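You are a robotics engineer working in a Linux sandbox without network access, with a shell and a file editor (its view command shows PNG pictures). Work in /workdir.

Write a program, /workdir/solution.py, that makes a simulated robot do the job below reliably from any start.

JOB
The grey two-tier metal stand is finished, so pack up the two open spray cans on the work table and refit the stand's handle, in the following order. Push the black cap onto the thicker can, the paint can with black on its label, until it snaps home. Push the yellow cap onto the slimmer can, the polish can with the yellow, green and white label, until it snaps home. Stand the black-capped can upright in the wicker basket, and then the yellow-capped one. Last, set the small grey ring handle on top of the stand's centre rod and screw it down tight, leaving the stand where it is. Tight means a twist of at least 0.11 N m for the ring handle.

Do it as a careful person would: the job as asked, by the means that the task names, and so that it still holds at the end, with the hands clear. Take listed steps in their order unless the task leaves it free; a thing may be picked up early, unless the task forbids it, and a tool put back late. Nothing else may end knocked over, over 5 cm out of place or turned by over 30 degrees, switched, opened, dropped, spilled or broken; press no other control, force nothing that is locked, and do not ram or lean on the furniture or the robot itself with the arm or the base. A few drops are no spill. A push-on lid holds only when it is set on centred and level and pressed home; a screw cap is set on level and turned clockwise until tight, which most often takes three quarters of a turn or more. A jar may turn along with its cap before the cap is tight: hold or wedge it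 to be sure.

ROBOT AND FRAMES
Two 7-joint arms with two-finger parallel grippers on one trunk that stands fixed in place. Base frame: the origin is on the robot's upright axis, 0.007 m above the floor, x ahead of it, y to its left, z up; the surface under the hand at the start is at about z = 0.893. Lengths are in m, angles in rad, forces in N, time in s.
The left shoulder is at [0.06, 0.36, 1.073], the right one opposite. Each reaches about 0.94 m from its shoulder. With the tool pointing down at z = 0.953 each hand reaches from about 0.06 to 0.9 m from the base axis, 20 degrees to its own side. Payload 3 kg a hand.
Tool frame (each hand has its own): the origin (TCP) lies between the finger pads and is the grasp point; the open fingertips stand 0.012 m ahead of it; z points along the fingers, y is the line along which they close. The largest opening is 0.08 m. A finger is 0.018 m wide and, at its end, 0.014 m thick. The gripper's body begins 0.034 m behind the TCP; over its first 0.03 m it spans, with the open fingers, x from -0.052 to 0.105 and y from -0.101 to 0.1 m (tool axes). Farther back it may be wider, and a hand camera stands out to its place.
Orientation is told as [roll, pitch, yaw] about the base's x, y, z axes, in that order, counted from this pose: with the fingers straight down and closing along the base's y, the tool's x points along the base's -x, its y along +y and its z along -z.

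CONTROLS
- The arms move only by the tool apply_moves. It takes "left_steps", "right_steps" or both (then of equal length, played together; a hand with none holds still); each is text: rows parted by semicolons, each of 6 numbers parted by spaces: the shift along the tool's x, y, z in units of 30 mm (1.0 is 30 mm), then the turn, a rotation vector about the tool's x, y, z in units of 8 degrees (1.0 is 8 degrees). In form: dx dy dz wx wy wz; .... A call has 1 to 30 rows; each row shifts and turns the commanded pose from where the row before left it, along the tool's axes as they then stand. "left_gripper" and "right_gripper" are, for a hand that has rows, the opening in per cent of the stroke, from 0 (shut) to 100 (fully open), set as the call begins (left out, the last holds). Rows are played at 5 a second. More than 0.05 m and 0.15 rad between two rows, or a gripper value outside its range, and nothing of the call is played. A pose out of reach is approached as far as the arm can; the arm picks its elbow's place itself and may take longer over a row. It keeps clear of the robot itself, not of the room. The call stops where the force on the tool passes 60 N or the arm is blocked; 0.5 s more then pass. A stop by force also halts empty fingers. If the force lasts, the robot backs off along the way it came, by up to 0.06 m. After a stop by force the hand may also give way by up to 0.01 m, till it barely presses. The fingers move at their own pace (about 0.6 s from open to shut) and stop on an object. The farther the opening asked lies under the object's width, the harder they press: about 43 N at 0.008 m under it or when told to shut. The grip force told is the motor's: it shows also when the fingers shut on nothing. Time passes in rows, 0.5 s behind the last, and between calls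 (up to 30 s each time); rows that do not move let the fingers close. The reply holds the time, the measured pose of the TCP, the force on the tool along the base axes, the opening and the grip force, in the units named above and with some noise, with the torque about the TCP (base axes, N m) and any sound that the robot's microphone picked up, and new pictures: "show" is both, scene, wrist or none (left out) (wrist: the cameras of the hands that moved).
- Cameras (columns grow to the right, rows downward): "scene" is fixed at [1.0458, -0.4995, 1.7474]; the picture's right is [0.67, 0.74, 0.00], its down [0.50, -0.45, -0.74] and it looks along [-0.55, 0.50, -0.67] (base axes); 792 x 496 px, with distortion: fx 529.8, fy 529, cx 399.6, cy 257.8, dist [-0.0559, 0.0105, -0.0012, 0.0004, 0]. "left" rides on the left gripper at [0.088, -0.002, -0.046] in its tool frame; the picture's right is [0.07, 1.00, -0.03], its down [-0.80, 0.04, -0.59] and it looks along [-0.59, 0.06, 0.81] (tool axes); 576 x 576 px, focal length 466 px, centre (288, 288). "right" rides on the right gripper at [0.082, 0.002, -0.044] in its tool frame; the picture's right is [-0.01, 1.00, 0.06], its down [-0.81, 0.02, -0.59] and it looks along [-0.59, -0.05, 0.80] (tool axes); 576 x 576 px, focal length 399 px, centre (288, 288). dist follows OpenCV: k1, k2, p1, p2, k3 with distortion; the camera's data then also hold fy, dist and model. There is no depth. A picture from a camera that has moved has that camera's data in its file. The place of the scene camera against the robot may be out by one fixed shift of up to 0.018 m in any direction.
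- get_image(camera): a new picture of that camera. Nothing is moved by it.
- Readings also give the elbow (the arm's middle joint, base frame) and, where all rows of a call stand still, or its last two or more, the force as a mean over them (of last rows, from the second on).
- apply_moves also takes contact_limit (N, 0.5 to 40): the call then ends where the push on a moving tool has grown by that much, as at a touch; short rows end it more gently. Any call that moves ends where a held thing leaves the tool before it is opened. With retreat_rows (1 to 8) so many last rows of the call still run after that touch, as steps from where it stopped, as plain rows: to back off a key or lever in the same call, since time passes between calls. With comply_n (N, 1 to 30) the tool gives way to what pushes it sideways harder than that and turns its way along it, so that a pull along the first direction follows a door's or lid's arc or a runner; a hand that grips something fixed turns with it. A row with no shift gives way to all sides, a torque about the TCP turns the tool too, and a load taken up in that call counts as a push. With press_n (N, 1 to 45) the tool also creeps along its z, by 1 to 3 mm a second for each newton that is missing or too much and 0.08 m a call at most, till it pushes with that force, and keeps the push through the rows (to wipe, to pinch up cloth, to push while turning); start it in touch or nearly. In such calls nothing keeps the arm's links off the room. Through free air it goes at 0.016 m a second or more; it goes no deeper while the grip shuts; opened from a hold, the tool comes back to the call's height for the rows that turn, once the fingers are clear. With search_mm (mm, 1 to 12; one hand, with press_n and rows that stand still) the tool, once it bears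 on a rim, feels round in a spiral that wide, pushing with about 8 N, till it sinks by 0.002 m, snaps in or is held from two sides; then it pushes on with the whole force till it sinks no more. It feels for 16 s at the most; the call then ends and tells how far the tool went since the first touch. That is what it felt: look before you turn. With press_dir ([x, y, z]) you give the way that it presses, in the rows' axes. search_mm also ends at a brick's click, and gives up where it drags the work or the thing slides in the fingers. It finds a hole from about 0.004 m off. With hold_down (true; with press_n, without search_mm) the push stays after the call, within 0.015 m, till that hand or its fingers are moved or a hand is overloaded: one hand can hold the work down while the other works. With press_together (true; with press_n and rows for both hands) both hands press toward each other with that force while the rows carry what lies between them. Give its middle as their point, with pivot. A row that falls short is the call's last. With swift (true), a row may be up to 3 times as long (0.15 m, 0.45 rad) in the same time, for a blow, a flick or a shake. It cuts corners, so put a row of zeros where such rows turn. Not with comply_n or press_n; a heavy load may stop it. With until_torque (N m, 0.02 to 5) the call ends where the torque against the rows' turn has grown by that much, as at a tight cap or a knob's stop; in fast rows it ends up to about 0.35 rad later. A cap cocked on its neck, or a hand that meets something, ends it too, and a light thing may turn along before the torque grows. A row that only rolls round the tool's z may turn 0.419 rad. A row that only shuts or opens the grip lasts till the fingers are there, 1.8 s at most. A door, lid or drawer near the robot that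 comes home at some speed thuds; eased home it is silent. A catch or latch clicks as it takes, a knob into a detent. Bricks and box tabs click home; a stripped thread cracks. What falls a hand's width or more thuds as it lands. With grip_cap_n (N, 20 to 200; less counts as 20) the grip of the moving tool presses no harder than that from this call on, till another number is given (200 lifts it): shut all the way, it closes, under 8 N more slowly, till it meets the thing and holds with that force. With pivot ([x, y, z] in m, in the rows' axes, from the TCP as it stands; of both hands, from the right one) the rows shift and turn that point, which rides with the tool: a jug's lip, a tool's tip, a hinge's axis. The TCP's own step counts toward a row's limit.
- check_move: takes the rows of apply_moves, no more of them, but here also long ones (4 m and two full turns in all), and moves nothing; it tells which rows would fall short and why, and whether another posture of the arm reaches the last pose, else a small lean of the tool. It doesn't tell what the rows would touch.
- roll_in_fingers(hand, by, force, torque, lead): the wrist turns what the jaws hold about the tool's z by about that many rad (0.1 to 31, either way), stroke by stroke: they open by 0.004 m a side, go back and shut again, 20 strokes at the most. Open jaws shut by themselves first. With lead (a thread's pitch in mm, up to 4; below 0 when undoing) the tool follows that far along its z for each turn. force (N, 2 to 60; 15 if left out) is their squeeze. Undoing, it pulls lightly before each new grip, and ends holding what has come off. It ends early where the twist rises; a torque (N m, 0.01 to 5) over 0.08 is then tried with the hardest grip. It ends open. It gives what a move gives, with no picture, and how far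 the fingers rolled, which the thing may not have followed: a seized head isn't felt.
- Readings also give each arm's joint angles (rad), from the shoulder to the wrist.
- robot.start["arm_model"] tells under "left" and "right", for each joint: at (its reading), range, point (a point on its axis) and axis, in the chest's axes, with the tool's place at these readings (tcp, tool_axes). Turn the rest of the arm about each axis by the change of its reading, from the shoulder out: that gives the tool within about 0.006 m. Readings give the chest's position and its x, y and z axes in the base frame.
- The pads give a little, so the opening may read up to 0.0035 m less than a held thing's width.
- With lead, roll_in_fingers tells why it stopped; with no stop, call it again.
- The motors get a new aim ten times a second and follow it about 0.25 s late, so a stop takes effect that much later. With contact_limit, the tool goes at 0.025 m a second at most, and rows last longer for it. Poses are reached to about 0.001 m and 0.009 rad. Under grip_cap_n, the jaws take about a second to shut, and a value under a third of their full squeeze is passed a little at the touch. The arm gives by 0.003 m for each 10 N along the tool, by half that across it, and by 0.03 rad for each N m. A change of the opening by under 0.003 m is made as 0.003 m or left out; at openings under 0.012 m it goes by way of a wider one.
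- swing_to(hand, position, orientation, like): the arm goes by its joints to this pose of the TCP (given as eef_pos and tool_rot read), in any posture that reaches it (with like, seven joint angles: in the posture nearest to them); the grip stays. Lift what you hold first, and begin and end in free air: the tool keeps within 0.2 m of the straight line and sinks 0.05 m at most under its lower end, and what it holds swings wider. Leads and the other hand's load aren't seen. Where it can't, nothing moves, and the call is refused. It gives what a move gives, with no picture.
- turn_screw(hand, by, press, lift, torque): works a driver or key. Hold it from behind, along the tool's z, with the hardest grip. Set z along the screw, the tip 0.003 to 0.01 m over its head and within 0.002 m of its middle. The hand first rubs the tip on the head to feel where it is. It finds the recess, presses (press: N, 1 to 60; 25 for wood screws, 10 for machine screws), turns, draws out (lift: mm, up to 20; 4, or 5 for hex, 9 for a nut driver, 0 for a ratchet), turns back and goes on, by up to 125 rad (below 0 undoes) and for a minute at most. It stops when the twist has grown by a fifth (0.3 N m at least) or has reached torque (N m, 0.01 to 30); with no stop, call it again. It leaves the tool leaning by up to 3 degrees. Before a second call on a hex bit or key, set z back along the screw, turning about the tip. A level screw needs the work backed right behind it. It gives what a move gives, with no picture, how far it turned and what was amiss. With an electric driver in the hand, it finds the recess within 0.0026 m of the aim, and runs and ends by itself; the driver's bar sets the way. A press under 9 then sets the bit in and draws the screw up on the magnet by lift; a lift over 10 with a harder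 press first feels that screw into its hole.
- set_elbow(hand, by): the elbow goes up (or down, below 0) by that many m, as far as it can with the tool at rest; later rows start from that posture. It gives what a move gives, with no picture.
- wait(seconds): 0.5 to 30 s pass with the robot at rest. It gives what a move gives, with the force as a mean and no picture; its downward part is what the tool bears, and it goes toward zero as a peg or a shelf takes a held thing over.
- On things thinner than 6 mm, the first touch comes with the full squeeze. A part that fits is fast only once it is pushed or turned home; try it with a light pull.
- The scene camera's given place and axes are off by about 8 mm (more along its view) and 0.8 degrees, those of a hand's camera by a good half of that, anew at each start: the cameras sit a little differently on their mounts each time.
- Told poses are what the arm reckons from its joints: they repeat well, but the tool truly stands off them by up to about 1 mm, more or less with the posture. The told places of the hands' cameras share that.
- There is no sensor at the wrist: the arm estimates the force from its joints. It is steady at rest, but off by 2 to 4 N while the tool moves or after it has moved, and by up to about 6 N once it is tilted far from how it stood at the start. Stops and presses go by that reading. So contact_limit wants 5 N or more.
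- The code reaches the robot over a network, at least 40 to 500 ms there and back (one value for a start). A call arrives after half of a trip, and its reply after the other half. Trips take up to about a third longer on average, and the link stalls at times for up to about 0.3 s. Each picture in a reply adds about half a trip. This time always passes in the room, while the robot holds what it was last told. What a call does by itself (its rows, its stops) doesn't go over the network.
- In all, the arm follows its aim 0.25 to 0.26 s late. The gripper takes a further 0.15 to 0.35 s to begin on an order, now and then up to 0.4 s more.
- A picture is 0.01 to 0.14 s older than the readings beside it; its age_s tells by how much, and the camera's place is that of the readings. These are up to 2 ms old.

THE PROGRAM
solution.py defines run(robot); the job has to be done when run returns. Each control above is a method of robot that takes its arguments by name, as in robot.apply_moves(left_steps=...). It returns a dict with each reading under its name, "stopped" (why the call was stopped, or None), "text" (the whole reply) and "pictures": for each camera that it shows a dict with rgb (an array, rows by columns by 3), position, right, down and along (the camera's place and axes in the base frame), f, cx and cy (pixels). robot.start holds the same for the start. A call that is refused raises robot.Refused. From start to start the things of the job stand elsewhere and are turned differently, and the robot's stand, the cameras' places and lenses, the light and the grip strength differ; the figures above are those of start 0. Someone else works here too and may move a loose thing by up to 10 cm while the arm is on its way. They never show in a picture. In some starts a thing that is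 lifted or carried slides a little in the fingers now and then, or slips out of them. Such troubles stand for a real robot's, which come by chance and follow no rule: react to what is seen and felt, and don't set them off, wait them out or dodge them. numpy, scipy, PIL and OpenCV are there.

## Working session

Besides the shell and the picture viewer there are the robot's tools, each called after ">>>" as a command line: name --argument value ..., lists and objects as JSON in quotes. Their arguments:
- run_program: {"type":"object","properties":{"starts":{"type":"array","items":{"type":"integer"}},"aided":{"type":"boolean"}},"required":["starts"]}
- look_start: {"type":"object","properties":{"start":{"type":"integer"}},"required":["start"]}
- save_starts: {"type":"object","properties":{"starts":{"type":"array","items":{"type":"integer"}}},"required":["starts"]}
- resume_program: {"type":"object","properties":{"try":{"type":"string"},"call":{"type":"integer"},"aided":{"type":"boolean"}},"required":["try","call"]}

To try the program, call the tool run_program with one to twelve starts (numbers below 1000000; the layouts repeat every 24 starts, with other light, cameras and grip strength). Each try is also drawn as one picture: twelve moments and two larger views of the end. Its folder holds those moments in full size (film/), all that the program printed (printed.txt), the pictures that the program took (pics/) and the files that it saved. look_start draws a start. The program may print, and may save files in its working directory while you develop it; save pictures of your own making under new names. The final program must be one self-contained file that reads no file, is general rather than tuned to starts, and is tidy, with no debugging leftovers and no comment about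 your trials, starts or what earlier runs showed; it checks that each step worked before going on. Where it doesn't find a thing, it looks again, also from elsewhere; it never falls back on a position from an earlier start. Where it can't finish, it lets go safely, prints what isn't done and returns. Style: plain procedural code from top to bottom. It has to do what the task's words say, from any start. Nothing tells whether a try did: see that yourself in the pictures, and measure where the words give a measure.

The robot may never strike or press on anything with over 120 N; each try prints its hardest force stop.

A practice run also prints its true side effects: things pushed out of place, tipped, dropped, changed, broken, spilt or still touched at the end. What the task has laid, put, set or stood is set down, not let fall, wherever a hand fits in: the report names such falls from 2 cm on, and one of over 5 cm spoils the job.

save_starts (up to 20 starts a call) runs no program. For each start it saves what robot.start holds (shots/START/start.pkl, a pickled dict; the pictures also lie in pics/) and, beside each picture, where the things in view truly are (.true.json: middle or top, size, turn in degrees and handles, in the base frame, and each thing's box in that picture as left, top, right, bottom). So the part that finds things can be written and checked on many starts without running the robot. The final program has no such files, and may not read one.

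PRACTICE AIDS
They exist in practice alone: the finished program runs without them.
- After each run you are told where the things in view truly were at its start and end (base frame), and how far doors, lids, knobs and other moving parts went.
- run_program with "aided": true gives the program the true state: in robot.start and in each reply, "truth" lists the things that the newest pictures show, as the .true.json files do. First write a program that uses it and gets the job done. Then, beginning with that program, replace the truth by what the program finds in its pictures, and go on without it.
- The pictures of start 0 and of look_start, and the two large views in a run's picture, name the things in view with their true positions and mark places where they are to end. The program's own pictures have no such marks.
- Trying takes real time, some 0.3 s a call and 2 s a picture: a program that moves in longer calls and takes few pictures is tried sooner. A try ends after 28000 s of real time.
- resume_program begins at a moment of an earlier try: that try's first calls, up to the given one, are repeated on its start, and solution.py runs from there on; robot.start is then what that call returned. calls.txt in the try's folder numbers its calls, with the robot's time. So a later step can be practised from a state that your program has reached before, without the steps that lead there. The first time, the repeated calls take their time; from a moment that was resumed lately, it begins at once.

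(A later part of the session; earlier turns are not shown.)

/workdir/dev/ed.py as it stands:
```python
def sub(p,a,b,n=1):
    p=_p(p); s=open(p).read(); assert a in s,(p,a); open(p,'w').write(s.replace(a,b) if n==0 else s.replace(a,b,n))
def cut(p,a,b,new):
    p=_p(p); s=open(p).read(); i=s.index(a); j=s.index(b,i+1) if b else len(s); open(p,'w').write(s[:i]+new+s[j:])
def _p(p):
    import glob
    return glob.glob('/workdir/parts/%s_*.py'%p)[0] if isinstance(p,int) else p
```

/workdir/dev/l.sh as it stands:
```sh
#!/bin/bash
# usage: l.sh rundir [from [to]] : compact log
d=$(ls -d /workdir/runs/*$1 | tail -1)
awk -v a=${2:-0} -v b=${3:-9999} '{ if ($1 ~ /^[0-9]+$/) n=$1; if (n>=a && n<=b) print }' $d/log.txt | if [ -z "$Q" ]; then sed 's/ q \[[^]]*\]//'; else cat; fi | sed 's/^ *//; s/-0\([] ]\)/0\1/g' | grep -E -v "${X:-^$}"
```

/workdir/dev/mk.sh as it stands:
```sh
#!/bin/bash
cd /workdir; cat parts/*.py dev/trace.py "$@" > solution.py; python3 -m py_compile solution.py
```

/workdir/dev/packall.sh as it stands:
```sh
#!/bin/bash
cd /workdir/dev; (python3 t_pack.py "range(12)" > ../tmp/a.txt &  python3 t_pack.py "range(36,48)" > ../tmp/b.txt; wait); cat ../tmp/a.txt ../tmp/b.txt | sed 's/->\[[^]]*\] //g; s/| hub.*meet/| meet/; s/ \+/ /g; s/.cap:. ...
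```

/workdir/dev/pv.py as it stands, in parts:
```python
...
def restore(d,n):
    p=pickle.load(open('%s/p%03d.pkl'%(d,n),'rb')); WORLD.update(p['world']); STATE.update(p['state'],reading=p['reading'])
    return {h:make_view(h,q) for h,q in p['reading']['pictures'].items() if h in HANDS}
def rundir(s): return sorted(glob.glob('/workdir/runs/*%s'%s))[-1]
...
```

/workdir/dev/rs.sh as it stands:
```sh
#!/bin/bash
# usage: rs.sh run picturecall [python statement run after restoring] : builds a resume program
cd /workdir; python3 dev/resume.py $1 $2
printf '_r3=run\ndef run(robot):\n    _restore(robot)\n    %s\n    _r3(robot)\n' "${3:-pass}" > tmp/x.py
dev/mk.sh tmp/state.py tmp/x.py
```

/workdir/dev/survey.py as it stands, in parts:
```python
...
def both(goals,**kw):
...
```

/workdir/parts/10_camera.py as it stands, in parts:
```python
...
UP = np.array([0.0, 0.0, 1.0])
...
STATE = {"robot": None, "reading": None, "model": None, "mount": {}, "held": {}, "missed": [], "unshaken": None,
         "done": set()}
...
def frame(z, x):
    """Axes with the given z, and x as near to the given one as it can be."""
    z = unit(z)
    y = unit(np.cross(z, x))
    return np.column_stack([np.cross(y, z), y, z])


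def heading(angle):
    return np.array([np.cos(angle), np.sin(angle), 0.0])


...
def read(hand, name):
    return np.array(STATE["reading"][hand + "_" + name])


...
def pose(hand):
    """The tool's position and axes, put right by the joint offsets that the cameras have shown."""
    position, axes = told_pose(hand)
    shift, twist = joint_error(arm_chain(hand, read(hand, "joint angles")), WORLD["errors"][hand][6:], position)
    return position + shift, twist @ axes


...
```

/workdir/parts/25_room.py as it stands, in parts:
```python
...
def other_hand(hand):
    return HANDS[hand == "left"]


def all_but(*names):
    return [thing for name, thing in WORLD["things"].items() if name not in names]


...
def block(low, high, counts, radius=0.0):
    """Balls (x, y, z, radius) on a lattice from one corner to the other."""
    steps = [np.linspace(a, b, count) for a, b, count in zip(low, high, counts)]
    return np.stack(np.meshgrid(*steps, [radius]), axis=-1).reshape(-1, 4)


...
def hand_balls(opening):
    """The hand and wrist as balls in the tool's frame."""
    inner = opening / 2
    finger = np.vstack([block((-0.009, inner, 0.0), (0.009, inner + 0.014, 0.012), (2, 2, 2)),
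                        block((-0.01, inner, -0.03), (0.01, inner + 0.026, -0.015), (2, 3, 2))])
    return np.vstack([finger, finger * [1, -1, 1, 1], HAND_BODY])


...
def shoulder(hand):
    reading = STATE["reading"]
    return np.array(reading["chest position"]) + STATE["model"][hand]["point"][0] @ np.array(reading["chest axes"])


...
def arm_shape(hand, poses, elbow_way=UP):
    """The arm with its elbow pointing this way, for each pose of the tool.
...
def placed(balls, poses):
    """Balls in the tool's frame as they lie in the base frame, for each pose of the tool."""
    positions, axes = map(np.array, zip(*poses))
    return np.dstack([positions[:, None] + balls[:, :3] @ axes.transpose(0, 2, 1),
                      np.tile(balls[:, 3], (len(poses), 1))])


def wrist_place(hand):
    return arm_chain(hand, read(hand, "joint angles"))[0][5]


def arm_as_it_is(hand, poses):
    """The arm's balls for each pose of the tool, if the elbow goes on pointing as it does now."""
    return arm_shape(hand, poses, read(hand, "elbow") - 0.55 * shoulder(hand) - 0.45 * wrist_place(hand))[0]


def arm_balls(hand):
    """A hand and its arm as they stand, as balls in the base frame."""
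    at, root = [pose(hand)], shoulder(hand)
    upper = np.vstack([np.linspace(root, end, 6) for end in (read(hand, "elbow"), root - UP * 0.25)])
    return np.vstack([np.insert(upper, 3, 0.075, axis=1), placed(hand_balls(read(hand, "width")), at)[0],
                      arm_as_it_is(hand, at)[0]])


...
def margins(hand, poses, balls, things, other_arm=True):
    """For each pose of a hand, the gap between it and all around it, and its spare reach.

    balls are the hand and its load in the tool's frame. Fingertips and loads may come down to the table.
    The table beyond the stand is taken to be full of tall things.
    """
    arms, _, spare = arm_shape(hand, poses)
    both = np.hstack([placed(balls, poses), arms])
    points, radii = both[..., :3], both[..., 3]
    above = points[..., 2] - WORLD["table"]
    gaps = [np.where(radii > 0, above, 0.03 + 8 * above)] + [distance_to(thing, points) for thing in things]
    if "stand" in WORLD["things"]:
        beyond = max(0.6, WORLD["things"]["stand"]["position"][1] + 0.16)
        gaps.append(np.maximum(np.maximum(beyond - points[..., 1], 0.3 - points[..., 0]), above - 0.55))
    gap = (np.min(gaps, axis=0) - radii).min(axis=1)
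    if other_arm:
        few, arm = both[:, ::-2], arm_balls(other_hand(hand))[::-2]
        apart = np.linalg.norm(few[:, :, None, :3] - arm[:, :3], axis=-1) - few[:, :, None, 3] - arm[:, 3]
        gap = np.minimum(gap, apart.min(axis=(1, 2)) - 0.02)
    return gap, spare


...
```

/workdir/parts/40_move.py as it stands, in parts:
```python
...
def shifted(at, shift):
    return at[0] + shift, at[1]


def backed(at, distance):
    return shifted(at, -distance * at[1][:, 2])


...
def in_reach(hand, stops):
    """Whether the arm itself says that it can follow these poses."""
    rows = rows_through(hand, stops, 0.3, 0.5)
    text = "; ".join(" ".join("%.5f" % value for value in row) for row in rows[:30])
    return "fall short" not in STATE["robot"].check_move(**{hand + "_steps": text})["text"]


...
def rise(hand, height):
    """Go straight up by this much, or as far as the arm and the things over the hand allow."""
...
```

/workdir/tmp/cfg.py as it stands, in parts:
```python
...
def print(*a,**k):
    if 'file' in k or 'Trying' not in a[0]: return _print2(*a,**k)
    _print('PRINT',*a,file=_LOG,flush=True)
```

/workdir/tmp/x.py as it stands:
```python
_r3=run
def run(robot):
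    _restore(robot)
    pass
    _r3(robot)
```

```bash
cd /workdir; dev/l.sh 066_start228 | cut -c1-220 | tail -n +28 | grep -v "look<look_round\|look<measure\|raise_elbow" | head -170
```

```text
remember: yellow capped can [574 -378 918] m0.95 s0.995  
25 t590 go<take<take r [692 -388 985] [13 -10 166] F [1 -2 -2] Tz0.14 w79.9
26 t593 take<take<turn_up r [676 -400 918] [13 -10 165] F [-2 -3 -1] Tz-0.01 w79.9
27 t595 set_fingers<take<take r [676 -400 918] [13 -10 165] F [-2 -2 -1] Tz0.00 w56.9
28 t596 go<take<take r [673 -401 931] [13 -10 165] F [1 -2 -5] Tz-0.13 w56.9
30 t603 go<go_by_stages<travel r [618 -286 1012] [42 42 121] F [-1 -3 -6] Tz-0.04 w56.9
31 t605 go<go_by_stages<travel r [610 -274 1012] [39 61 111] F [-1 -4 -1] Tz0.00 w0.0 heard: thud STOP 8 (right hand): the held thing left the tool
32 t606 check_load<go<go_by_stages r [610 -274 1012] [39 61 112] F [0 -4 -1] Tz-0.02 w0.0
33 t608 set_fingers<check_load<go r [610 -274 1012] [39 61 112] F [0 -4 -1] Tz-0.02 w79.9
PRINT Trying again, since the yellow capped can slipped out of the fingers.
34 t612 rise<look_round<known r [610 -274 1220] [39 61 112] F [-2 -3 -3] Tz0.20 w79.9
36 t618 go<go_by_stages<travel r [486 -181 1259] [-23 17 11] F [-1 -3 -3] Tz-0.03 w79.9
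37 t621 go<go_by_stages<travel r [419 -131 1279] [-8 2 -25] F [1 -4 0] Tz0.00 w79.9
40 t625 go<go_by_stages<travel r [462 -274 1266] [0 11 10] F [-2 -3 -3] Tz-0.16 w79.9
43 t628 go<go_by_stages<travel r [485 -419 1278] [7 3 46] F [0 -1 -1] Tz0.07 w79.9
47 t652 go<go_by_stages<travel r [439 -66 1280] [-4 2 -22] F [-2 -2 0] Tz0.07 w79.9
50 t655 go<go_by_stages<travel r [502 -202 1266] [3 11 12] F [0 -1 0] Tz-0.03 w79.9
53 t660 go<go_by_stages<travel r [537 -332 1279] [-4 2 68] F [0 -2 -2] Tz0.08 w79.9
remember: yellow capped can [535 -262 908] m0.77 s0.995  
take yellow capped can r c1.1 t-6 r c1.6 t9
56 t682 go<go_by_stages<travel r [570 -353 998] [5 3 107] F [1 -3 -3] Tz0.09 w79.9
57 t682 look<take<take r [570 -353 998] [5 3 106] F [1 -3 -3] Tz0.09 w79.9
remember: yellow capped can [532 -262 908] m0.69 s0.995  
58 t684 go<take<take r [568 -356 983] [6 3 107] F [-1 -1 0] Tz0.14 w79.9
59 t687 take<take<turn_up r [564 -362 914] [5 4 107] F [-2 -1 8] Tz-0.04 w79.9
60 t689 set_fingers<take<take r [563 -362 914] [6 3 107] F [2 -3 3] Tz-0.04 w56.9
61 t690 go<take<take r [560 -362 926] [6 4 107] F [1 -2 -4] Tz-0.08 w56.9
63 t692 go<go_by_stages<travel r [546 -323 1003] [7 11 106] F [-2 -3 0] Tz0.12 w0.0 STOP 5 (right hand): the held thing left the tool
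64 t693 check_load<go<go_by_stages r [546 -323 1003] [7 11 106] F [-1 -4 -2] Tz0.09 w0.0
65 t695 set_fingers<check_load<go r [546 -323 1003] [7 11 106] F [-1 -3 -2] Tz0.08 w79.6
PRINT Trying again, since the yellow capped can slipped out of the fingers.
66 t698 rise<look_round<known r [545 -323 1222] [7 11 106] F [-2 -2 -1] Tz0.15 w79.6
68 t704 go<go_by_stages<travel r [344 -126 1279] [-6 2 -23] F [0 -2 0] Tz-0.03 w79.6
72 t708 go<go_by_stages<travel r [397 -265 1267] [1 11 11] F [-1 -4 -1] Tz0.00 w79.6
75 t712 go<go_by_stages<travel r [430 -408 1278] [8 3 47] F [1 -2 -1] Tz-0.03 w79.6
remember: yellow capped can [390 -253 908] m0.79 s0.995  
take yellow capped can r c1.4 t5 l c1.8 t5
79 t734 go<go_by_stages<travel r [423 -351 992] [5 0 105] F [0 -2 -3] Tz-0.03 w79.6
80 t735 look<take<take r [423 -351 992] [5 0 105] F [0 -2 -3] Tz-0.04 w79.6
remember: yellow capped can [388 -250 908] m0.56 s0.995  
81 t736 go<take<take r [420 -350 977] [5 0 105] F [1 -4 0] Tz0.10 w79.6
82 t740 take<take<turn_up r [416 -352 913] [5 0 105] F [1 -3 1] Tz0.00 w79.6 STOP 7 (right hand): touch
83 t740 set_fingers<let_go<take r [416 -352 913] [5 0 105] F [1 -3 0] Tz0.02 w79.6
84 t742 let_go<take<take r [418 -351 934] [5 0 105] F [0 -1 0] Tz-0.05 w79.6
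85 t743 let_go<take<take r [423 -350 993] [5 0 105] F [-1 -3 -4] Tz-0.05 w79.6
PRINT Trying again, since the fingers did not close on the yellow capped can as they should.
86 t747 rise<look_round<known r [423 -349 1221] [5 0 105] F [1 -4 -4] Tz0.01 w79.6
89 t753 go<go_by_stages<travel r [210 -159 1279] [-5 2 -23] F [0 -4 0] Tz-0.01 w79.6
93 t759 go<go_by_stages<travel r [270 -296 1267] [2 11 12] F [0 0 -2] Tz0.09 w79.6
97 t763 go<go_by_stages<travel r [309 -438 1278] [10 4 48] F [1 -2 0] Tz-0.08 w79.6
remember: yellow capped can [389 -249 917] m0.84 s0.995  
take yellow capped can l c1.7 t-8 l c2.1 t-18
101 t784 go<go_by_stages<travel r [340 -415 1392] [0 0 0] F [0 -1 -2] Tz0.00 w79.6
103 t790 go<go_by_stages<travel l [387 -156 1102] [-3 6 170] F [0 -1 -2] Tz0.04 w79.9
104 t793 go<go_by_stages<travel l [404 -353 1001] [-8 0 105] F [0 2 -1] Tz-0.08 w79.9
105 t794 look<take<take l [404 -353 1001] [-8 0 105] F [1 0 -1] Tz-0.07 w79.9
remember: yellow capped can [389 -248 917] m0.92 s0.995  
106 t795 go<take<take l [406 -352 986] [-8 0 105] F [1 0 -2] Tz-0.08 w79.9
107 t799 take<take<turn_up l [415 -348 916] [-8 0 105] F [2 -2 -2] Tz-0.03 w79.9
108 t800 set_fingers<take<take l [415 -348 916] [-8 0 105] F [0 -1 -2] Tz-0.05 w56.9
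109 t802 go<take<take l [414 -346 931] [-8 0 105] F [0 -1 -4] Tz-0.09 w56.9
111 t809 go<go_by_stages<travel l [481 -241 1020] [-47 54 147] F [2 -4 -7] Tz0.25 w56.9
112 t813 go<go_by_stages<travel l [440 -240 1020] [-169 90 31] F [5 -4 -8] Tz0.56 w56.9
113 t814 check_posture<travel<hover l [440 -240 1020] [-170 90 30] F [5 -4 -8] Tz0.49 w56.9 left hand out of reach, approached as far as the arm can: row 1
114 t815 touch_down<set_down<turn_up l [442 -240 1008] [-170 90 30] F [3 -4 -6] Tz0.49 w56.9
115 t818 touch_down<set_down<turn_up l [442 -241 992] [-153 90 47] F [4 -4 -8] Tz0.51 w56.9 STOP 11 (left hand): touch
116 t819 check_load<touch_down<set_down l [442 -241 993] [-165 90 34] F [5 -5 -5] Tz0.58 w56.9
remember: yellow capped can [442 -241 889] m-1.00 s0.995  
117 t820 set_fingers<let_go<set_down l [442 -241 993] [-171 90 28] F [4 -5 -4] Tz0.59 w79.9
118 t822 let_go<set_down<turn_up l [423 -247 992] [-162 90 38] F [2 -5 -5] Tz0.51 w79.9
119 t825 let_go<set_down<turn_up l [390 -260 992] [-163 90 37] F [4 -4 -3] Tz0.37 w79.9 left hand out of reach, approached as far as the arm can: row 4 (row 4: the arm would meet the robot's body; short by 0.012 m and 0.
remember: yellow capped can [442 -240 891] m-1.00 s0.995  
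120 t826 look<set_down<turn_up l [390 -260 992] [-163 90 37] F [4 -4 -3] Tz0.35 w79.9
remember: yellow capped can [442 -242 891] m0.83 s0.995  
in_reach: NO [340 414 1391][0 0 -100][-100 0 0] 
123 t828 rise<travel<park l [390 -260 992] [-163 90 36] F [4 -4 -3] Tz0.35 w79.9 left hand out of reach, approached as far as the arm can: row 1 (row 1: the arm would meet the other arm; short by 0.015 m and 0.0 rad)
PRINT Trying again, since the left hand finds no free way.
in_reach: NO [340 414 1391][0 0 -100][-100 0 0] 
126 t830 rise<travel<park l [390 -260 992] [-163 90 36] F [4 -4 -3] Tz0.35 w79.9 left hand out of reach, approached as far as the arm can: row 1 (row 1: the arm would meet the other arm; short by 0.015 m and 0.0 rad)
PRINT Trying again, since the left hand finds no free way.
in_reach: NO [340 414 1391][0 0 -100][-100 0 0] 
129 t832 rise<travel<park l [390 -260 992] [-163 90 36] F [4 -4 -4] Tz0.34 w79.9 left hand out of reach, approached as far as the arm can: row 1 (row 1: the arm would meet the other arm; short by 0.015 m and 0.0 rad)
PRINT Trying again, since the left hand finds no free way.
in_reach: NO [340 414 1391][0 0 -100][-100 0 0] 
132 t834 rise<travel<park l [390 -260 992] [-164 90 36] F [4 -4 -3] Tz0.33 w79.9 left hand out of reach, approached as far as the arm can: row 1 (row 1: the arm would meet the other arm; short by 0.015 m and 0.0 rad)
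PRINT Trying again, since the left hand finds no free way.
in_reach: NO [340 414 1391][0 0 -100][-100 0 0] 
135 t836 rise<travel<park l [390 -260 992] [-163 90 37] F [4 -4 -3] Tz0.32 w79.9 left hand out of reach, approached as far as the arm can: row 1 (row 1: the arm would meet the other arm; short by 0.015 m and 0.0 rad)
PRINT Trying again, since the left hand finds no free way.
in_reach: NO [340 414 1391][0 0 -100][-100 0 0] 
138 t838 rise<travel<park l [390 -260 992] [-163 90 36] F [4 -4 -3] Tz0.34 w79.9 left hand out of reach, approached as far as the arm can: row 1 (row 1: the arm would meet the other arm; short by 0.015 m and 0.0 rad)
PRINT Trying again, since the left hand finds no free way.
in_reach: NO [340 414 1391][0 0 -100][-100 0 0] 
141 t840 rise<travel<park l [390 -260 992] [-163 90 36] F [4 -4 -3] Tz0.33 w79.9 left hand out of reach, approached as far as the arm can: row 1 (row 1: the arm would meet the other arm; short by 0.015 m and 0.0 rad)
PRINT Trying again, since the left hand finds no free way.
in_reach: NO [340 414 1391][0 0 -100][-100 0 0] 
144 t842 rise<travel<park l [390 -260 992] [-163 90 37] F [4 -4 -3] Tz0.34 w79.9 left hand out of reach, approached as far as the arm can: row 1 (row 1: the arm would meet the other arm; short by 0.015 m and 0.0 rad)
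PRINT Trying again, since the left hand finds no free way.
in_reach: NO [340 414 1391][0 0 -100][-100 0 0] 
147 t844 rise<travel<park l [390 -260 992] [-163 90 37] F [3 -4 -3] Tz0.32 w79.9 left hand out of reach, approached as far as the arm can: row 1 (row 1: the arm would meet the other arm; short by 0.015 m and 0.0 rad)
PRINT Trying again, since the left hand finds no free way.
in_reach: NO [340 414 1391][0 0 -100][-100 0 0] 
150 t846 rise<travel<park l [390 -260 992] [-163 90 37] F [4 -4 -3] Tz0.33 w79.9 left hand out of reach, approached as far as the arm can: row 1 (row 1: the arm would meet the other arm; short by 0.015 m and 0.0 rad)
PRINT Trying again, since the left hand finds no free way.
in_reach: NO [340 414 1391][0 0 -100][-100 0 0] 
153 t847 rise<travel<park l [390 -260 992] [-164 90 36] F [4 -4 -3] Tz0.33 w79.9 left hand out of reach, approached as far as the arm can: row 1 (row 1: the arm would meet the other arm; short by 0.015 m and 0.0 rad)
PRINT Trying again, since the left hand finds no free way.
in_reach: NO [340 414 1391][0 0 -100][-100 0 0] 
156 t849 rise<travel<park l [390 -260 992] [-164 90 36] F [4 -4 -3] Tz0.34 w79.9 left hand out of reach, approached as far as the arm can: row 1 (row 1: the arm would meet the other arm; short by 0.015 m and 0.0 rad)
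PRINT Trying again, since the left hand finds no free way.
in_reach: NO [340 414 1391][0 0 -100][-100 0 0] 
159 t851 rise<travel<park l [390 -260 992] [-163 90 36] F [4 -4 -3] Tz0.34 w79.9 left hand out of reach, approached as far as the arm can: row 1 (row 1: the arm would meet the other arm; short by 0.015 m and 0.0 rad)
PRINT Trying again, since the left hand finds no free way.
in_reach: NO [340 414 1391][0 0 -100][-100 0 0] 
162 t853 rise<travel<park l [390 -260 992] [-163 90 36] F [4 -4 -3] Tz0.34 w79.9 left hand out of reach, approached as far as the arm can: row 1 (row 1: the arm would meet the other arm; short by 0.015 m and 0.0 rad)
PRINT While clearing the left hand: the left hand finds no free way.
PRINT Not done: stand the yellow-capped can in the basket.
PRINT Not done: set the ring handle on the stand's rod.
PRINT Not done: screw the ring handle down tight.
cpu 87
```

View /workdir/runs/066_start228/film.png

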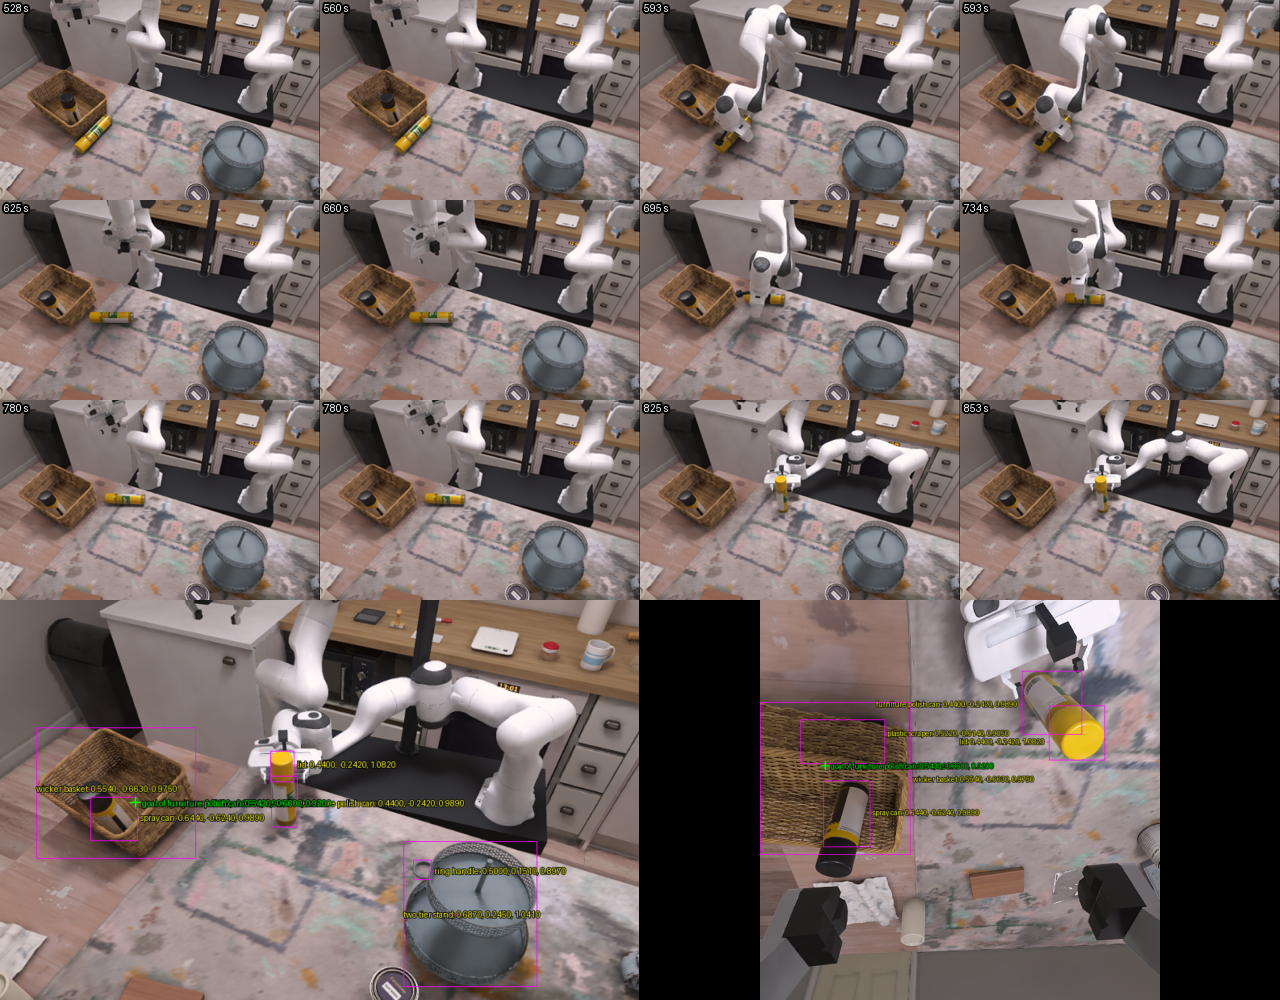

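```bash
cd /workdir; cat parts/40_move.py; sed -n '/^def between/,$p' parts/25_room.py
```

```text
# ---------------------------------------------------------------- moving

def act(control, **arguments):
    """Call one of the robot's controls, and note from its sounds whether a cap has snapped on or popped off."""
    STATE["reading"] = getattr(STATE["robot"], control)(**arguments)
    sounds = re.findall("snap|pop", " ".join(re.findall("heard:(.*)", STATE["reading"]["text"])))
    if sounds:
        tool = pose("left" if "left_steps" in arguments else arguments.get("hand", "right"))[0]
        things = [*WORLD["things"].values(), *WORLD["lost"].values(), *map(held_thing, STATE["held"])]
        can = min(things, key=lambda thing: np.linalg.norm(middle_of(thing) - tool) + 9 * ("can" not in thing["name"]))
        part = {can["name"].split()[0] + " cap"}
        STATE["done"] = STATE["done"] | part if sounds[-1] == "snap" else STATE["done"] - part
    return STATE["reading"]


def row_between(start, end):
    return np.append((end[0] - start[0]) @ start[1] / 0.03, turn_between(start[1], end[1]) @ start[1] / np.radians(8))


def poses_through(hand, stops, step, sweep):
    """The hand's way from where it is through these poses, in steps."""
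    poses = [pose(hand)]
    for stop in stops:
        poses += between(hand, poses[-1], stop, step, sweep)
    return poses


def rows_through(hand, stops, step, sweep):
    poses = poses_through(hand, stops, step, sweep)
    return [row_between(start, end) for start, end in zip(poses, poses[1:])]


def still(count):
    return [np.zeros(6)] * count


def play(rows, **options):
    """Play rows for one or both hands, in as many calls as it takes, up to the first stop."""
    length = max(len(some) for some in rows.values())
    for first in range(0, length, 30):
        steps = {hand + "_steps": "; ".join(" ".join("%.5f" % value for value in row)
                                            for row in (some + still(length - len(some)))[first:first + 30])
                 for hand, some in rows.items()}
        if act("apply_moves", **steps, **options)["stopped"]:
            break
    return STATE["reading"]


def move(hand, *stops, step=0.035, sweep=0.13, **options):
    return play({hand: rows_through(hand, stops, step, sweep)}, **options)


def shifted(at, shift):
    return at[0] + shift, at[1]


def backed(at, distance):
    return shifted(at, -distance * at[1][:, 2])


def set_fingers(hand, opening):
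    """Open or shut the fingers and wait for them; gives the opening that they reach."""
    play({hand: still(1)}, **{hand + "_gripper": min(100.0, 100 * opening / 0.08)})
    return read(hand, "width")


def in_frame(thing, at):
    """A thing as it lies in a frame with this pose."""
    return dict(thing, position=(thing["position"] - at[0]) @ at[1], axes=at[1].T @ thing["axes"])


def from_frame(thing, at):
    return dict(thing, position=at[0] + at[1] @ thing["position"], axes=at[1] @ thing["axes"])


def tool_for(held, goal):
    """The tool's pose that brings a thing, as it lies in the hand, to the pose of goal."""
    axes = goal["axes"] @ held["axes"].T
    return goal["position"] - axes @ held["position"], axes


def holder(name):
    return next((hand for hand, load in STATE["held"].items() if load["name"] == name), None)


def held_thing(hand):
    return from_frame(STATE["held"][hand], pose(hand))


def loaded_hand(hand):
    load = [thing_balls(STATE["held"][hand])] if hand in STATE["held"] else []
    return np.vstack([hand_balls(read(hand, "width"))] + load)


def slack(hand):
    """How far the hand's load could slide down and still be held."""
    return thing_balls(held_thing(hand))[:, 2].max() - pose(hand)[0][2] if hand in STATE["held"] else 0.0


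def check_load(hand):
    """Give up the step if what the hand held is gone."""
    if hand in STATE["held"]:
        if STATE["reading"]["stopped"]:
            act("wait", seconds=0.5)
        if read(hand, "width") < 0.5 * STATE["held"][hand]["width"]:
            thing = held_thing(hand)
            del STATE["held"][hand]
            WORLD["lost"][thing["name"]] = thing
            STATE["unshaken"] = STATE["unshaken"] or WORLD["things"].get("basket")
            set_fingers(hand, thing["opening"])
            raise RuntimeError("the %s slipped out of the fingers" % thing["name"])


def go(hand, *stops, **options):
    """Move through free air, and give up the step unless the hand arrives with its load."""
    stopped = move(hand, *stops, **options)["stopped"]
    for side in HANDS:
        check_load(side)
    position, axes = pose(hand)
    if stopped or np.linalg.norm(position - stops[-1][0]) > 0.012 or np.sum(axes * stops[-1][1]) < 1 + 2 * np.cos(0.08):
        STATE["missed"].append((hand, stops[-1]))
        raise RuntimeError("the %s hand did not reach its place" % hand)


def in_reach(hand, stops):
    """Whether the arm itself says that it can follow these poses."""
    rows = rows_through(hand, stops, 0.3, 0.5)
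    text = "; ".join(" ".join("%.5f" % value for value in row) for row in rows[:30])
    return "fall short" not in STATE["robot"].check_move(**{hand + "_steps": text})["text"]


def raise_elbow(hand):
    """Bring the elbow back up if it has drifted to one side."""
    if np.linalg.norm(read(hand, "elbow") - arm_shape(hand, [pose(hand)])[0][0, :2, :3].mean(axis=0)) > 0.06:
        act("set_elbow", hand=hand, by=0.1)


def go_by_stages(hand, stops, step):
    """Go through these poses, with halts to raise the elbow wherever it could drift against something."""
    poses, first = poses_through(hand, stops, step, 0.12), 1
    sideways = heading(bearing(stops[-1][0] - shoulder(hand)) + np.pi / 2)
    elbows = np.hstack([arm_shape(hand, poses, UP + side * sideways)[0][:, :2] for side in (-1.5, -0.7, 0.7, 1.5)])
    for halt in range(6, len(poses) - 2, 5):
        if ball_gaps(elbows[halt:halt + 7]).min() < 0.03:
            go(hand, *poses[first:halt], step=step + 0.005, sweep=0.14)
            raise_elbow(hand)
            first = halt
    go(hand, *poses[first:], step=step + 0.005, sweep=0.14)


def check_posture(hand, poses):
    """Give up the step unless the arm, as it has come to stand or with its elbow raised, is clear at these poses."""
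    for room in (0.04, 0.015, 0.005, 0.0):
        balls = arm_as_it_is(hand, poses)
        if ball_gaps(balls).min() > max(np.linalg.norm(wrist_place(hand) - balls[0, 3, :3]) - 0.06, room):
            return
        act("set_elbow", hand=hand, by=0.1)
    STATE["missed"].append((hand, poses[-1]))
    raise RuntimeError("the %s arm has got into an awkward posture" % hand)


def rise(hand, height):
    """Go straight up by this much, or as far as the arm and the things over the hand allow."""
    poses = [shifted(pose(hand), UP * part) for part in np.linspace(0, height, 12)]
    gaps, spares = margins(hand, poses, loaded_hand(hand), all_but())
    free = np.logical_and.accumulate((gaps > min(gaps[0] - 0.002, 0.01)) & (spares >= min(spares[0], 0)))
    move(hand, poses[free.sum() - 1], step=0.015)
    check_load(hand)


def safe_end(hand, stops, goal):
    """The end of a route, raised so far over the goal that the load can't have slid down that far on the way."""
    level = min(max(position[2] for position, _ in stops + [pose(hand)]), goal[0][2] + slack(hand))
    return shifted(stops[-1], UP * max(level - stops[-1][0][2], 0))


def travel(hand, choices):
    """Go round all obstacles to the first of the choices that can be reached, and tell which it was.

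    A choice is a list of poses: the hand goes to the first, and must be able to go on through the rest.
    A hand that finds no way goes up a little, to where it has more room for the next try.
    """
    room, step = (max(0.035, slack(hand)), 0.03) if hand in STATE["held"] else (0.06, 0.04)
    raise_elbow(hand)
    for index, poses in enumerate(choices[:8]):
        stops = route(hand, pose(hand), poses[0], loaded_hand(hand), room)
        if stops and len(poses) > 1 and hand in STATE["held"]:
            stops[-1] = safe_end(hand, stops, poses[-1])
        if stops and in_reach(hand, stops + poses[1:]):
            go_by_stages(hand, stops, step)
            if len(poses) > 1:
                check_posture(hand, poses)
            return index
    STATE["missed"] += [(hand, poses[0]) for poses in choices[:1]]
    if choices and pose(hand)[0][2] < WORLD["table"] + 0.35:
        rise(hand, 0.03 if hand in STATE["held"] else 0.12)
    raise RuntimeError("the %s hand finds no free way" % hand)


def between(hand, start, end, step, sweep):
    """Poses on the straight way from start to end, with the end but not the start.

    Where the two differ mainly by a turn about the upright, the tool's lean turns along, so that a load stays level.
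    """
    (lean, spin), (end_lean, end_spin) = lean_and_spin(hand, *start), lean_and_spin(hand, *end)
    along = UP * (end_spin - spin)
    along *= abs(end_spin - spin) < LEVEL_TURN and np.linalg.norm(end_lean - turn(along) @ lean) < 0.25
    change = turn(-along) @ end_lean - lean
    angle = np.linalg.norm(change) + abs(end_spin - spin)
    count = int(np.ceil(max(1.0, np.linalg.norm(end[0] - start[0]) / step, angle / sweep)))
    return [(start[0] + k * (end[0] - start[0]),
             oriented(turn(k * along) @ (lean + k * change), spin + k * (end_spin - spin)))
            for k in np.arange(1, count + 1) / count]


def detours(start, end):
    """Pairs of places by which to go from start to end."""
    top = max(start[2], end[2])
    ways = [(start, end)] + [(start + UP * (level - start[2]), end + UP * (level - end[2]))
                             for level in top + np.arange(0, 0.42, 0.025)]
    chance = np.random.default_rng(0)
    for size in np.linspace(0.03, 0.22, 260):
        first, last = (place + size * (chance.normal(size=3) * [1, 1, 0] + UP * chance.uniform(0, 1.6))
                       for place in (start, end))
        ways.append([(first, last), (first, first), (last, last), (first, end + (first - end) * UP)][len(ways) % 4])
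    return ways


def route_cost(hand, places, room, wanted):
    """Short, low and roomy ways are cheap. For a load it counts more to stay low and well over the table."""
    cost = np.linalg.norm(np.diff(places, axis=0) * [1, 1, 2], axis=1).sum() + 0.6 * (room < 0.02)
    if hand not in STATE["held"]:
        return cost + 30 * (wanted - room)
    overhang = min(places[0][0], places[-1][0], near_edge() + 0.12) - min(place[0] for place in places)
    return cost + 7 * (wanted - room) + 10 * max(overhang, 0)


def route(hand, start, end, balls, wanted):
    """Poses that lead a hand from start to end, if it can be with the room that is wanted; None if there are none."""
    (first_gap, last_gap), spare = margins(hand, [start, end], balls, all_but())
    if last_gap < -0.003:
        return None
    ways = sorted(itertools.product(detours(start[0], end[0]), (wanted, 0.027, 0.012)),
                  key=lambda way: route_cost(hand, [start[0], *way[0], end[0]], way[1], wanted))
    for (first, last), room in ways:
        stops = [start, (first, start[1]), (last, end[1]), end]
        for leg in (1, 0, 2):
            poses = between(hand, stops[leg], stops[leg + 1], 0.025, 0.25)
            gaps, spares = margins(hand, poses, balls, all_but())
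            gone, left = (np.array([np.linalg.norm(at[0] - tip[0]) for at in poses]) for tip in (start, end))
            needed = np.minimum(room, np.minimum(first_gap + 5 * room * gone, last_gap + 5 * room * left) - 0.006)
            needed = np.maximum(needed, min(first_gap, last_gap, 0.006) - 0.001)
            if np.any(gaps < needed) or spares.min() < min(0.0, spare.min()) - 0.002:
                break
        else:
            return stops[1:]
    return None
```

```bash
cd /workdir/dev; cat > e_.py <<'E'
from ed import *
sub(25,'''def arm_balls(hand):
    """A hand and its arm as they stand, as balls in the base frame."""
    at, root = [pose(hand)], shoulder(hand)
    upper = np.vstack([np.linspace(root, end, 6) for end in (read(hand, "elbow"), root - UP * 0.25)])
    return np.vstack([np.insert(upper, 3, 0.075, axis=1), placed(hand_balls(read(hand, "width")), at)[0],
                      arm_as_it_is(hand, at)[0]])
''','''def mount_balls(hand):
    """The part of an arm that never moves, from its shoulder down."""
    return block(shoulder(hand), shoulder(hand) - UP * 0.25, (1, 1, 6), 0.075)


def arm_balls(hand):
    """A hand and its arm as they stand, as balls in the base frame."""
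    at, upper = [pose(hand)], np.insert(np.linspace(shoulder(hand), read(hand, "elbow"), 6), 3, 0.075, axis=1)
    return np.vstack([upper, mount_balls(hand), placed(hand_balls(read(hand, "width")), at)[0],
                      arm_as_it_is(hand, at)[0]])
''')
sub(25,'''    gap = (np.min(gaps, axis=0) - radii).min(axis=1)
    if other_arm:
        few, arm = both[:, ::-2], arm_balls(other_hand(hand))[::-2]
        apart = np.linalg.norm(few[:, :, None, :3] - arm[:, :3], axis=-1) - few[:, :, None, 3] - arm[:, 3]
        gap = np.minimum(gap, apart.min(axis=(1, 2)) - 0.02)
    return gap, spare
''','''    few, arm = both[:, ::-2], arm_balls(other_hand(hand))[::-2] if other_arm else mount_balls(other_hand(hand))[::2]
    apart = np.linalg.norm(few[:, :, None, :3] - arm[:, :3], axis=-1) - few[:, :, None, 3] - arm[:, 3]
    return np.minimum((np.min(gaps, axis=0) - radii).min(axis=1), apart.min(axis=(1, 2)) - 0.02), spare
''')
sub(25,'''    The table beyond the stand is taken to be full of tall things.
''','''    The table beyond the stand is taken to be full of tall things. The other arm's mount always counts.
''')
sub(40,'''def rise(hand, height):
    """Go straight up by this much, or as far as the arm and the things over the hand allow."""
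    poses = [shifted(pose(hand), UP * part)''','''def rise(hand, height, way=UP):
    """Go up by this much, or as far as the arm and the things over the hand allow."""
    poses = [shifted(pose(hand), way * part)''')
sub(40,'''        rise(hand, 0.03 if hand in STATE["held"] else 0.12)
''','''        height, ways = 0.03 if hand in STATE["held"] else 0.12, [UP + 0.3 * heading(way) for way in (0, 1.5, -1.5)]
        ways = (way for way in [UP] + ways if in_reach(hand, [shifted(pose(hand), height * way)]))
        rise(hand, height, next(ways, UP))
''')
E
python e_.py; cat > t_m.py <<'E'
from t_pack import *
from pv import restore,rundir
dd=rundir('066_start228'); restore(dd,120)
at=pose('left'); print(at[0])
print(margins('left',[backed(at,d) for d in (0,-0.02,-0.055,-0.08)],hand_balls(0.08),[],False)[0])
print(margins('left',[backed(at,d) for d in (0,-0.02,-0.055,-0.08)],hand_balls(0.08),[],True)[0])
print(margins('left',[shifted(at,(UP+0.3*heading(0))*d) for d in np.linspace(0,.12,7)],hand_balls(0.08),all_but(),True))
print(arm_shape('left',[at])[0].round(3), wrist_place('left'), shoulder('right'))
E
python t_m.py; head -3 ../runs/066_start228/calls.txt; tail -2 ../runs/066_start228/calls.txt; grep -n "robot's body" ../runs/066_start228/log.txt | cut -c1-400; grep -l "robot's body\|the other arm" ../runs/06*/log.txt ../runs/059*/log.txt
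```

```text
[ 0.3903 -0.2591  0.9924]
[-0.0389 -0.0194  0.0151  0.0316]
[-0.0389 -0.0194  0.0151  0.0316]
(array([-0.0389, -0.0279, -0.0215, -0.021 , -0.0169, -0.0096,  0.0004]), array([0.0832, 0.084 , 0.0843, 0.084 , 0.0831, 0.0817, 0.0797]))
[[[ 0.061  0.069  1.229  0.058]
  [ 0.16   0.087  1.229  0.058]
  [ 0.182 -0.293  1.02   0.058]
  [ 0.172 -0.264  1.046  0.058]
  [ 0.162 -0.237  1.012  0.058]
  [ 0.153 -0.211  0.979  0.058]
  [ 0.146 -0.164  1.032  0.058]
  [ 0.14  -0.123  1.092  0.058]
  [ 0.143 -0.107  1.167  0.058]
  [ 0.137 -0.068  1.213  0.058]
  [ 0.129 -0.023  1.252  0.058]]] [ 0.1652 -0.2468  0.9984] [ 0.06   -0.36    1.0729]
1 1.3 s apply_moves
2 4.1 s apply_moves
3 7.9 s apply_moves
385 852.4 s check_move
386 853.2 s apply_moves
117:119 t825 let_go<set_down<turn_up l [390 -260 992] [-163 90 37] F [4 -4 -3] Tz0.37 w79.9 q [22 17 -15 15 1 11 -15] left hand out of reach, approached as far as the arm can: row 4 (row 4: the arm would meet the robot's body; short by 0.012 m and 0.0 rad)
../runs/061_start200/log.txt
../runs/066_start228/log.txt
```

```bash
cd /workdir; grep -n -B3 -A3 "robot's body\|the other arm" runs/061_start200/log.txt | cut -c1-300 | head -20; sed -n 342,346p runs/066_start228/calls.txt; cat dev/resume.py; timeout 500 dev/packall.sh | cut -c1-200 | sed 's/tw[^ ]* b[^ ]* //g; s/| meet.*//'; dev/rs.sh 066_start228 120
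```

```text
87- 86 t244 check_load<touch_down<set_cap_on l [505 3 1078] [-1 60 -92] F [2 -2 1] Tz0.63 w61.0 q [7 6 3 13 -8 21 -7]
88- 87 t246 set_fingers<let_go<set_cap_on l [505 3 1078] [-1 60 -92] F [2 -2 0] Tz0.62 w79.9 q [7 6 3 13 -8 21 -7]
89- 88 t248 let_go<set_cap_on<cap_can l [504 -14 1087] [-1 60 -92] F [2 -1 -2] Tz0.61 w79.9 q [7 7 3 12 -8 22 -7]
90: 89 t249 let_go<set_cap_on<cap_can l [503 -57 1112] [-1 60 -92] F [1 -2 -0] Tz0.54 w79.9 q [8 8 3 8 -9 24 -8] left hand out of reach, approached as far as the arm can: row 4 (row 4: the arm would meet the other arm; short by 0.01 m and 0.0 rad)
91-      remember: black capped can [505 3 905] m0.67 s0.937 err[-1.9 -2.1 0.2] tilt 0.0/0 
92- 90 t250 look<set_cap_on<cap_can l [503 -57 1112] [-1 60 -92] F [1 -2 -0] Tz0.52 w79.9 q [8 8 3 8 -9 24 -8]
93-      remember: black capped can [504 4 905] m0.89 s0.937 err[0.1 0.6 0.2] tilt 0.0/0 
342 821.5 s apply_moves
343 825.3 s apply_moves
344 826.1 s apply_moves
345 827.1 s set_elbow
346 827.3 s check_move
# usage: resume.py rundir picture-call  -> writes tmp/state.py that restores WORLD/STATE as of that picture
import sys,glob,pickle,base64,zlib
d=sorted(glob.glob('/workdir/runs/*%s'%sys.argv[1]))[-1]
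p=pickle.load(open('%s/p%03d.pkl'%(d,int(sys.argv[2])),'rb'))
b=base64.b64encode(zlib.compress(pickle.dumps((p['world'],p['state']))))
open('/workdir/tmp/state.py','w').write('''
def _restore(robot):
    import base64,zlib
    w,s=_pk.loads(zlib.decompress(base64.b64decode(%r)))
    WORLD.update(w); STATE.update(s,robot=robot,reading=robot.start)
def _t(*names,cam='right'):
    T=_truths(STATE['robot'].get_image(camera=cam))
    _log('         TRUE',*['%%s %%s tilt %%s yaw %%s'%%(n,_f(T[n]['centre']),T[n]['tilt'],T[n]['yaw']) for n in names if n in T])
    return T
'''%b)
 0 bcan:r c2.4 t30 | bcan:r c2.5 t-80 | ycan:r c1.9 t-74 
 1 bcan:l c4.3 t45 | bcan:r c3.5 t-80 | ycan:r c3.4 t-68 
 2 bcan:r c3.0 t45 ycan:r c1.8 t30 | bcan:r c3.3 t-82 | ycan:r c2.9 t-72 
 3 bcan:r c3.7 t45 | bcan:r c2.5 t-76 | ycan:r c1.9 t-72 
 4 bcan:r c2.5 t30 | bcan:r c2.7 t-78 | ycan:r c2.8 t-66 
 5 | bcan:r c2.6 t-74 | ycan:r c2.7 t-74 
 6 bcan:r c5.2 t-45 | bcan:r c3.5 t-84 | ycan:r c2.6 t-74 
 7 | bcan:r c3.8 t-80 | ycan:r c2.4 t-70 
 8 bcan:r c1.6 t-0 | bcan:r c3.0 t-74 | ycan:r c3.1 t-72 
 9 ycan:r c2.5 t-30 | bcan:r c3.6 t-78 | ycan:r c2.7 t-68 
10 bcan:r c3.0 t-45 ycan:r c5.5 t-82 | bcan:r c2.8 t-82 | ycan:r c2.0 t-74 
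11 ycan:l c3.4 t60 | bcan:r c2.6 t-76 | ycan:r c2.2 t-72 
36 | bcan:r c3.4 t-76 | ycan:r c2.4 t-72 
37 | bcan:r c3.9 t-84 | ycan:r c2.7 t-70 
38 bcan:r c3.5 t45 | bcan:r c3.4 t-78 | ycan:r c2.8 t-72 
39 | bcan:r c3.1 t-78 | ycan:r c2.4 t-74 
40 bcan:r c3.1 t-30 | bcan:r c3.8 t-78 | ycan:r c2.8 t-70 
41 bcan:r c3.0 t-82 | bcan:r c3.0 t-82 | ycan:r c2.7 t-68 
42 | bcan:r c2.5 t-76 | ycan:r c2.3 t-72 
43 | bcan:r c3.6 t-78 | ycan:r c1.9 t-72 
44 | bcan:r c2.6 t-80 | ycan:r c1.8 t-74 
45 | bcan:r c3.0 t-78 | ycan:r c1.8 t-66 
46 bcan:r c1.7 t-0 | bcan:r c2.6 t-74 | ycan:r c1.9 t-72 
47 | bcan:r c3.4 t-82 | ycan:r c2.1 t-70 
```

>>> resume_program --try "066_start228" --call 344

```text
start 228: the program ran to its end; ended at 1492 s after 300 calls; force stops 0; side effects: none; picture: runs/067_start228/film.png
truly, at the start (base frame, m): spray can middle [0.881, -0.223, 0.976], turned 12.0 degrees; furniture polish can middle [0.687, 0.069, 0.989], turned 179.0 degrees; wicker basket top [0.58, -0.586, 0.916], turned 73.0 degrees; two-tier stand middle [0.687, 0.245, 1.041], turned -9.0 degrees; lid middle [0.475, 0.039, 0.917], turned 97.0 degrees; lid middle [0.519, -0.158, 0.915], turned 50.0 degrees; ring handle middle [0.5, 0.151, 0.897], turned 31.0 degrees
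truly, at the end (base frame, m): spray can middle [0.677, -0.573, 0.989], turned -22.0 degrees; furniture polish can middle [0.585, -0.578, 1.017], turned 147.0 degrees; wicker basket top [0.577, -0.611, 0.917], turned 74.0 degrees; two-tier stand middle [0.69, 0.246, 1.041], turned -12.0 degrees; lid middle [0.6, -0.582, 1.109], turned 63.0 degrees; ring handle middle [0.69, 0.246, 1.226], turned -46.0 degrees
Trying again, since the yellow capped can is not where it should be.
Trying again, since the ring is not where it should be.
Trying again, since the ring slipped out of the fingers.
```

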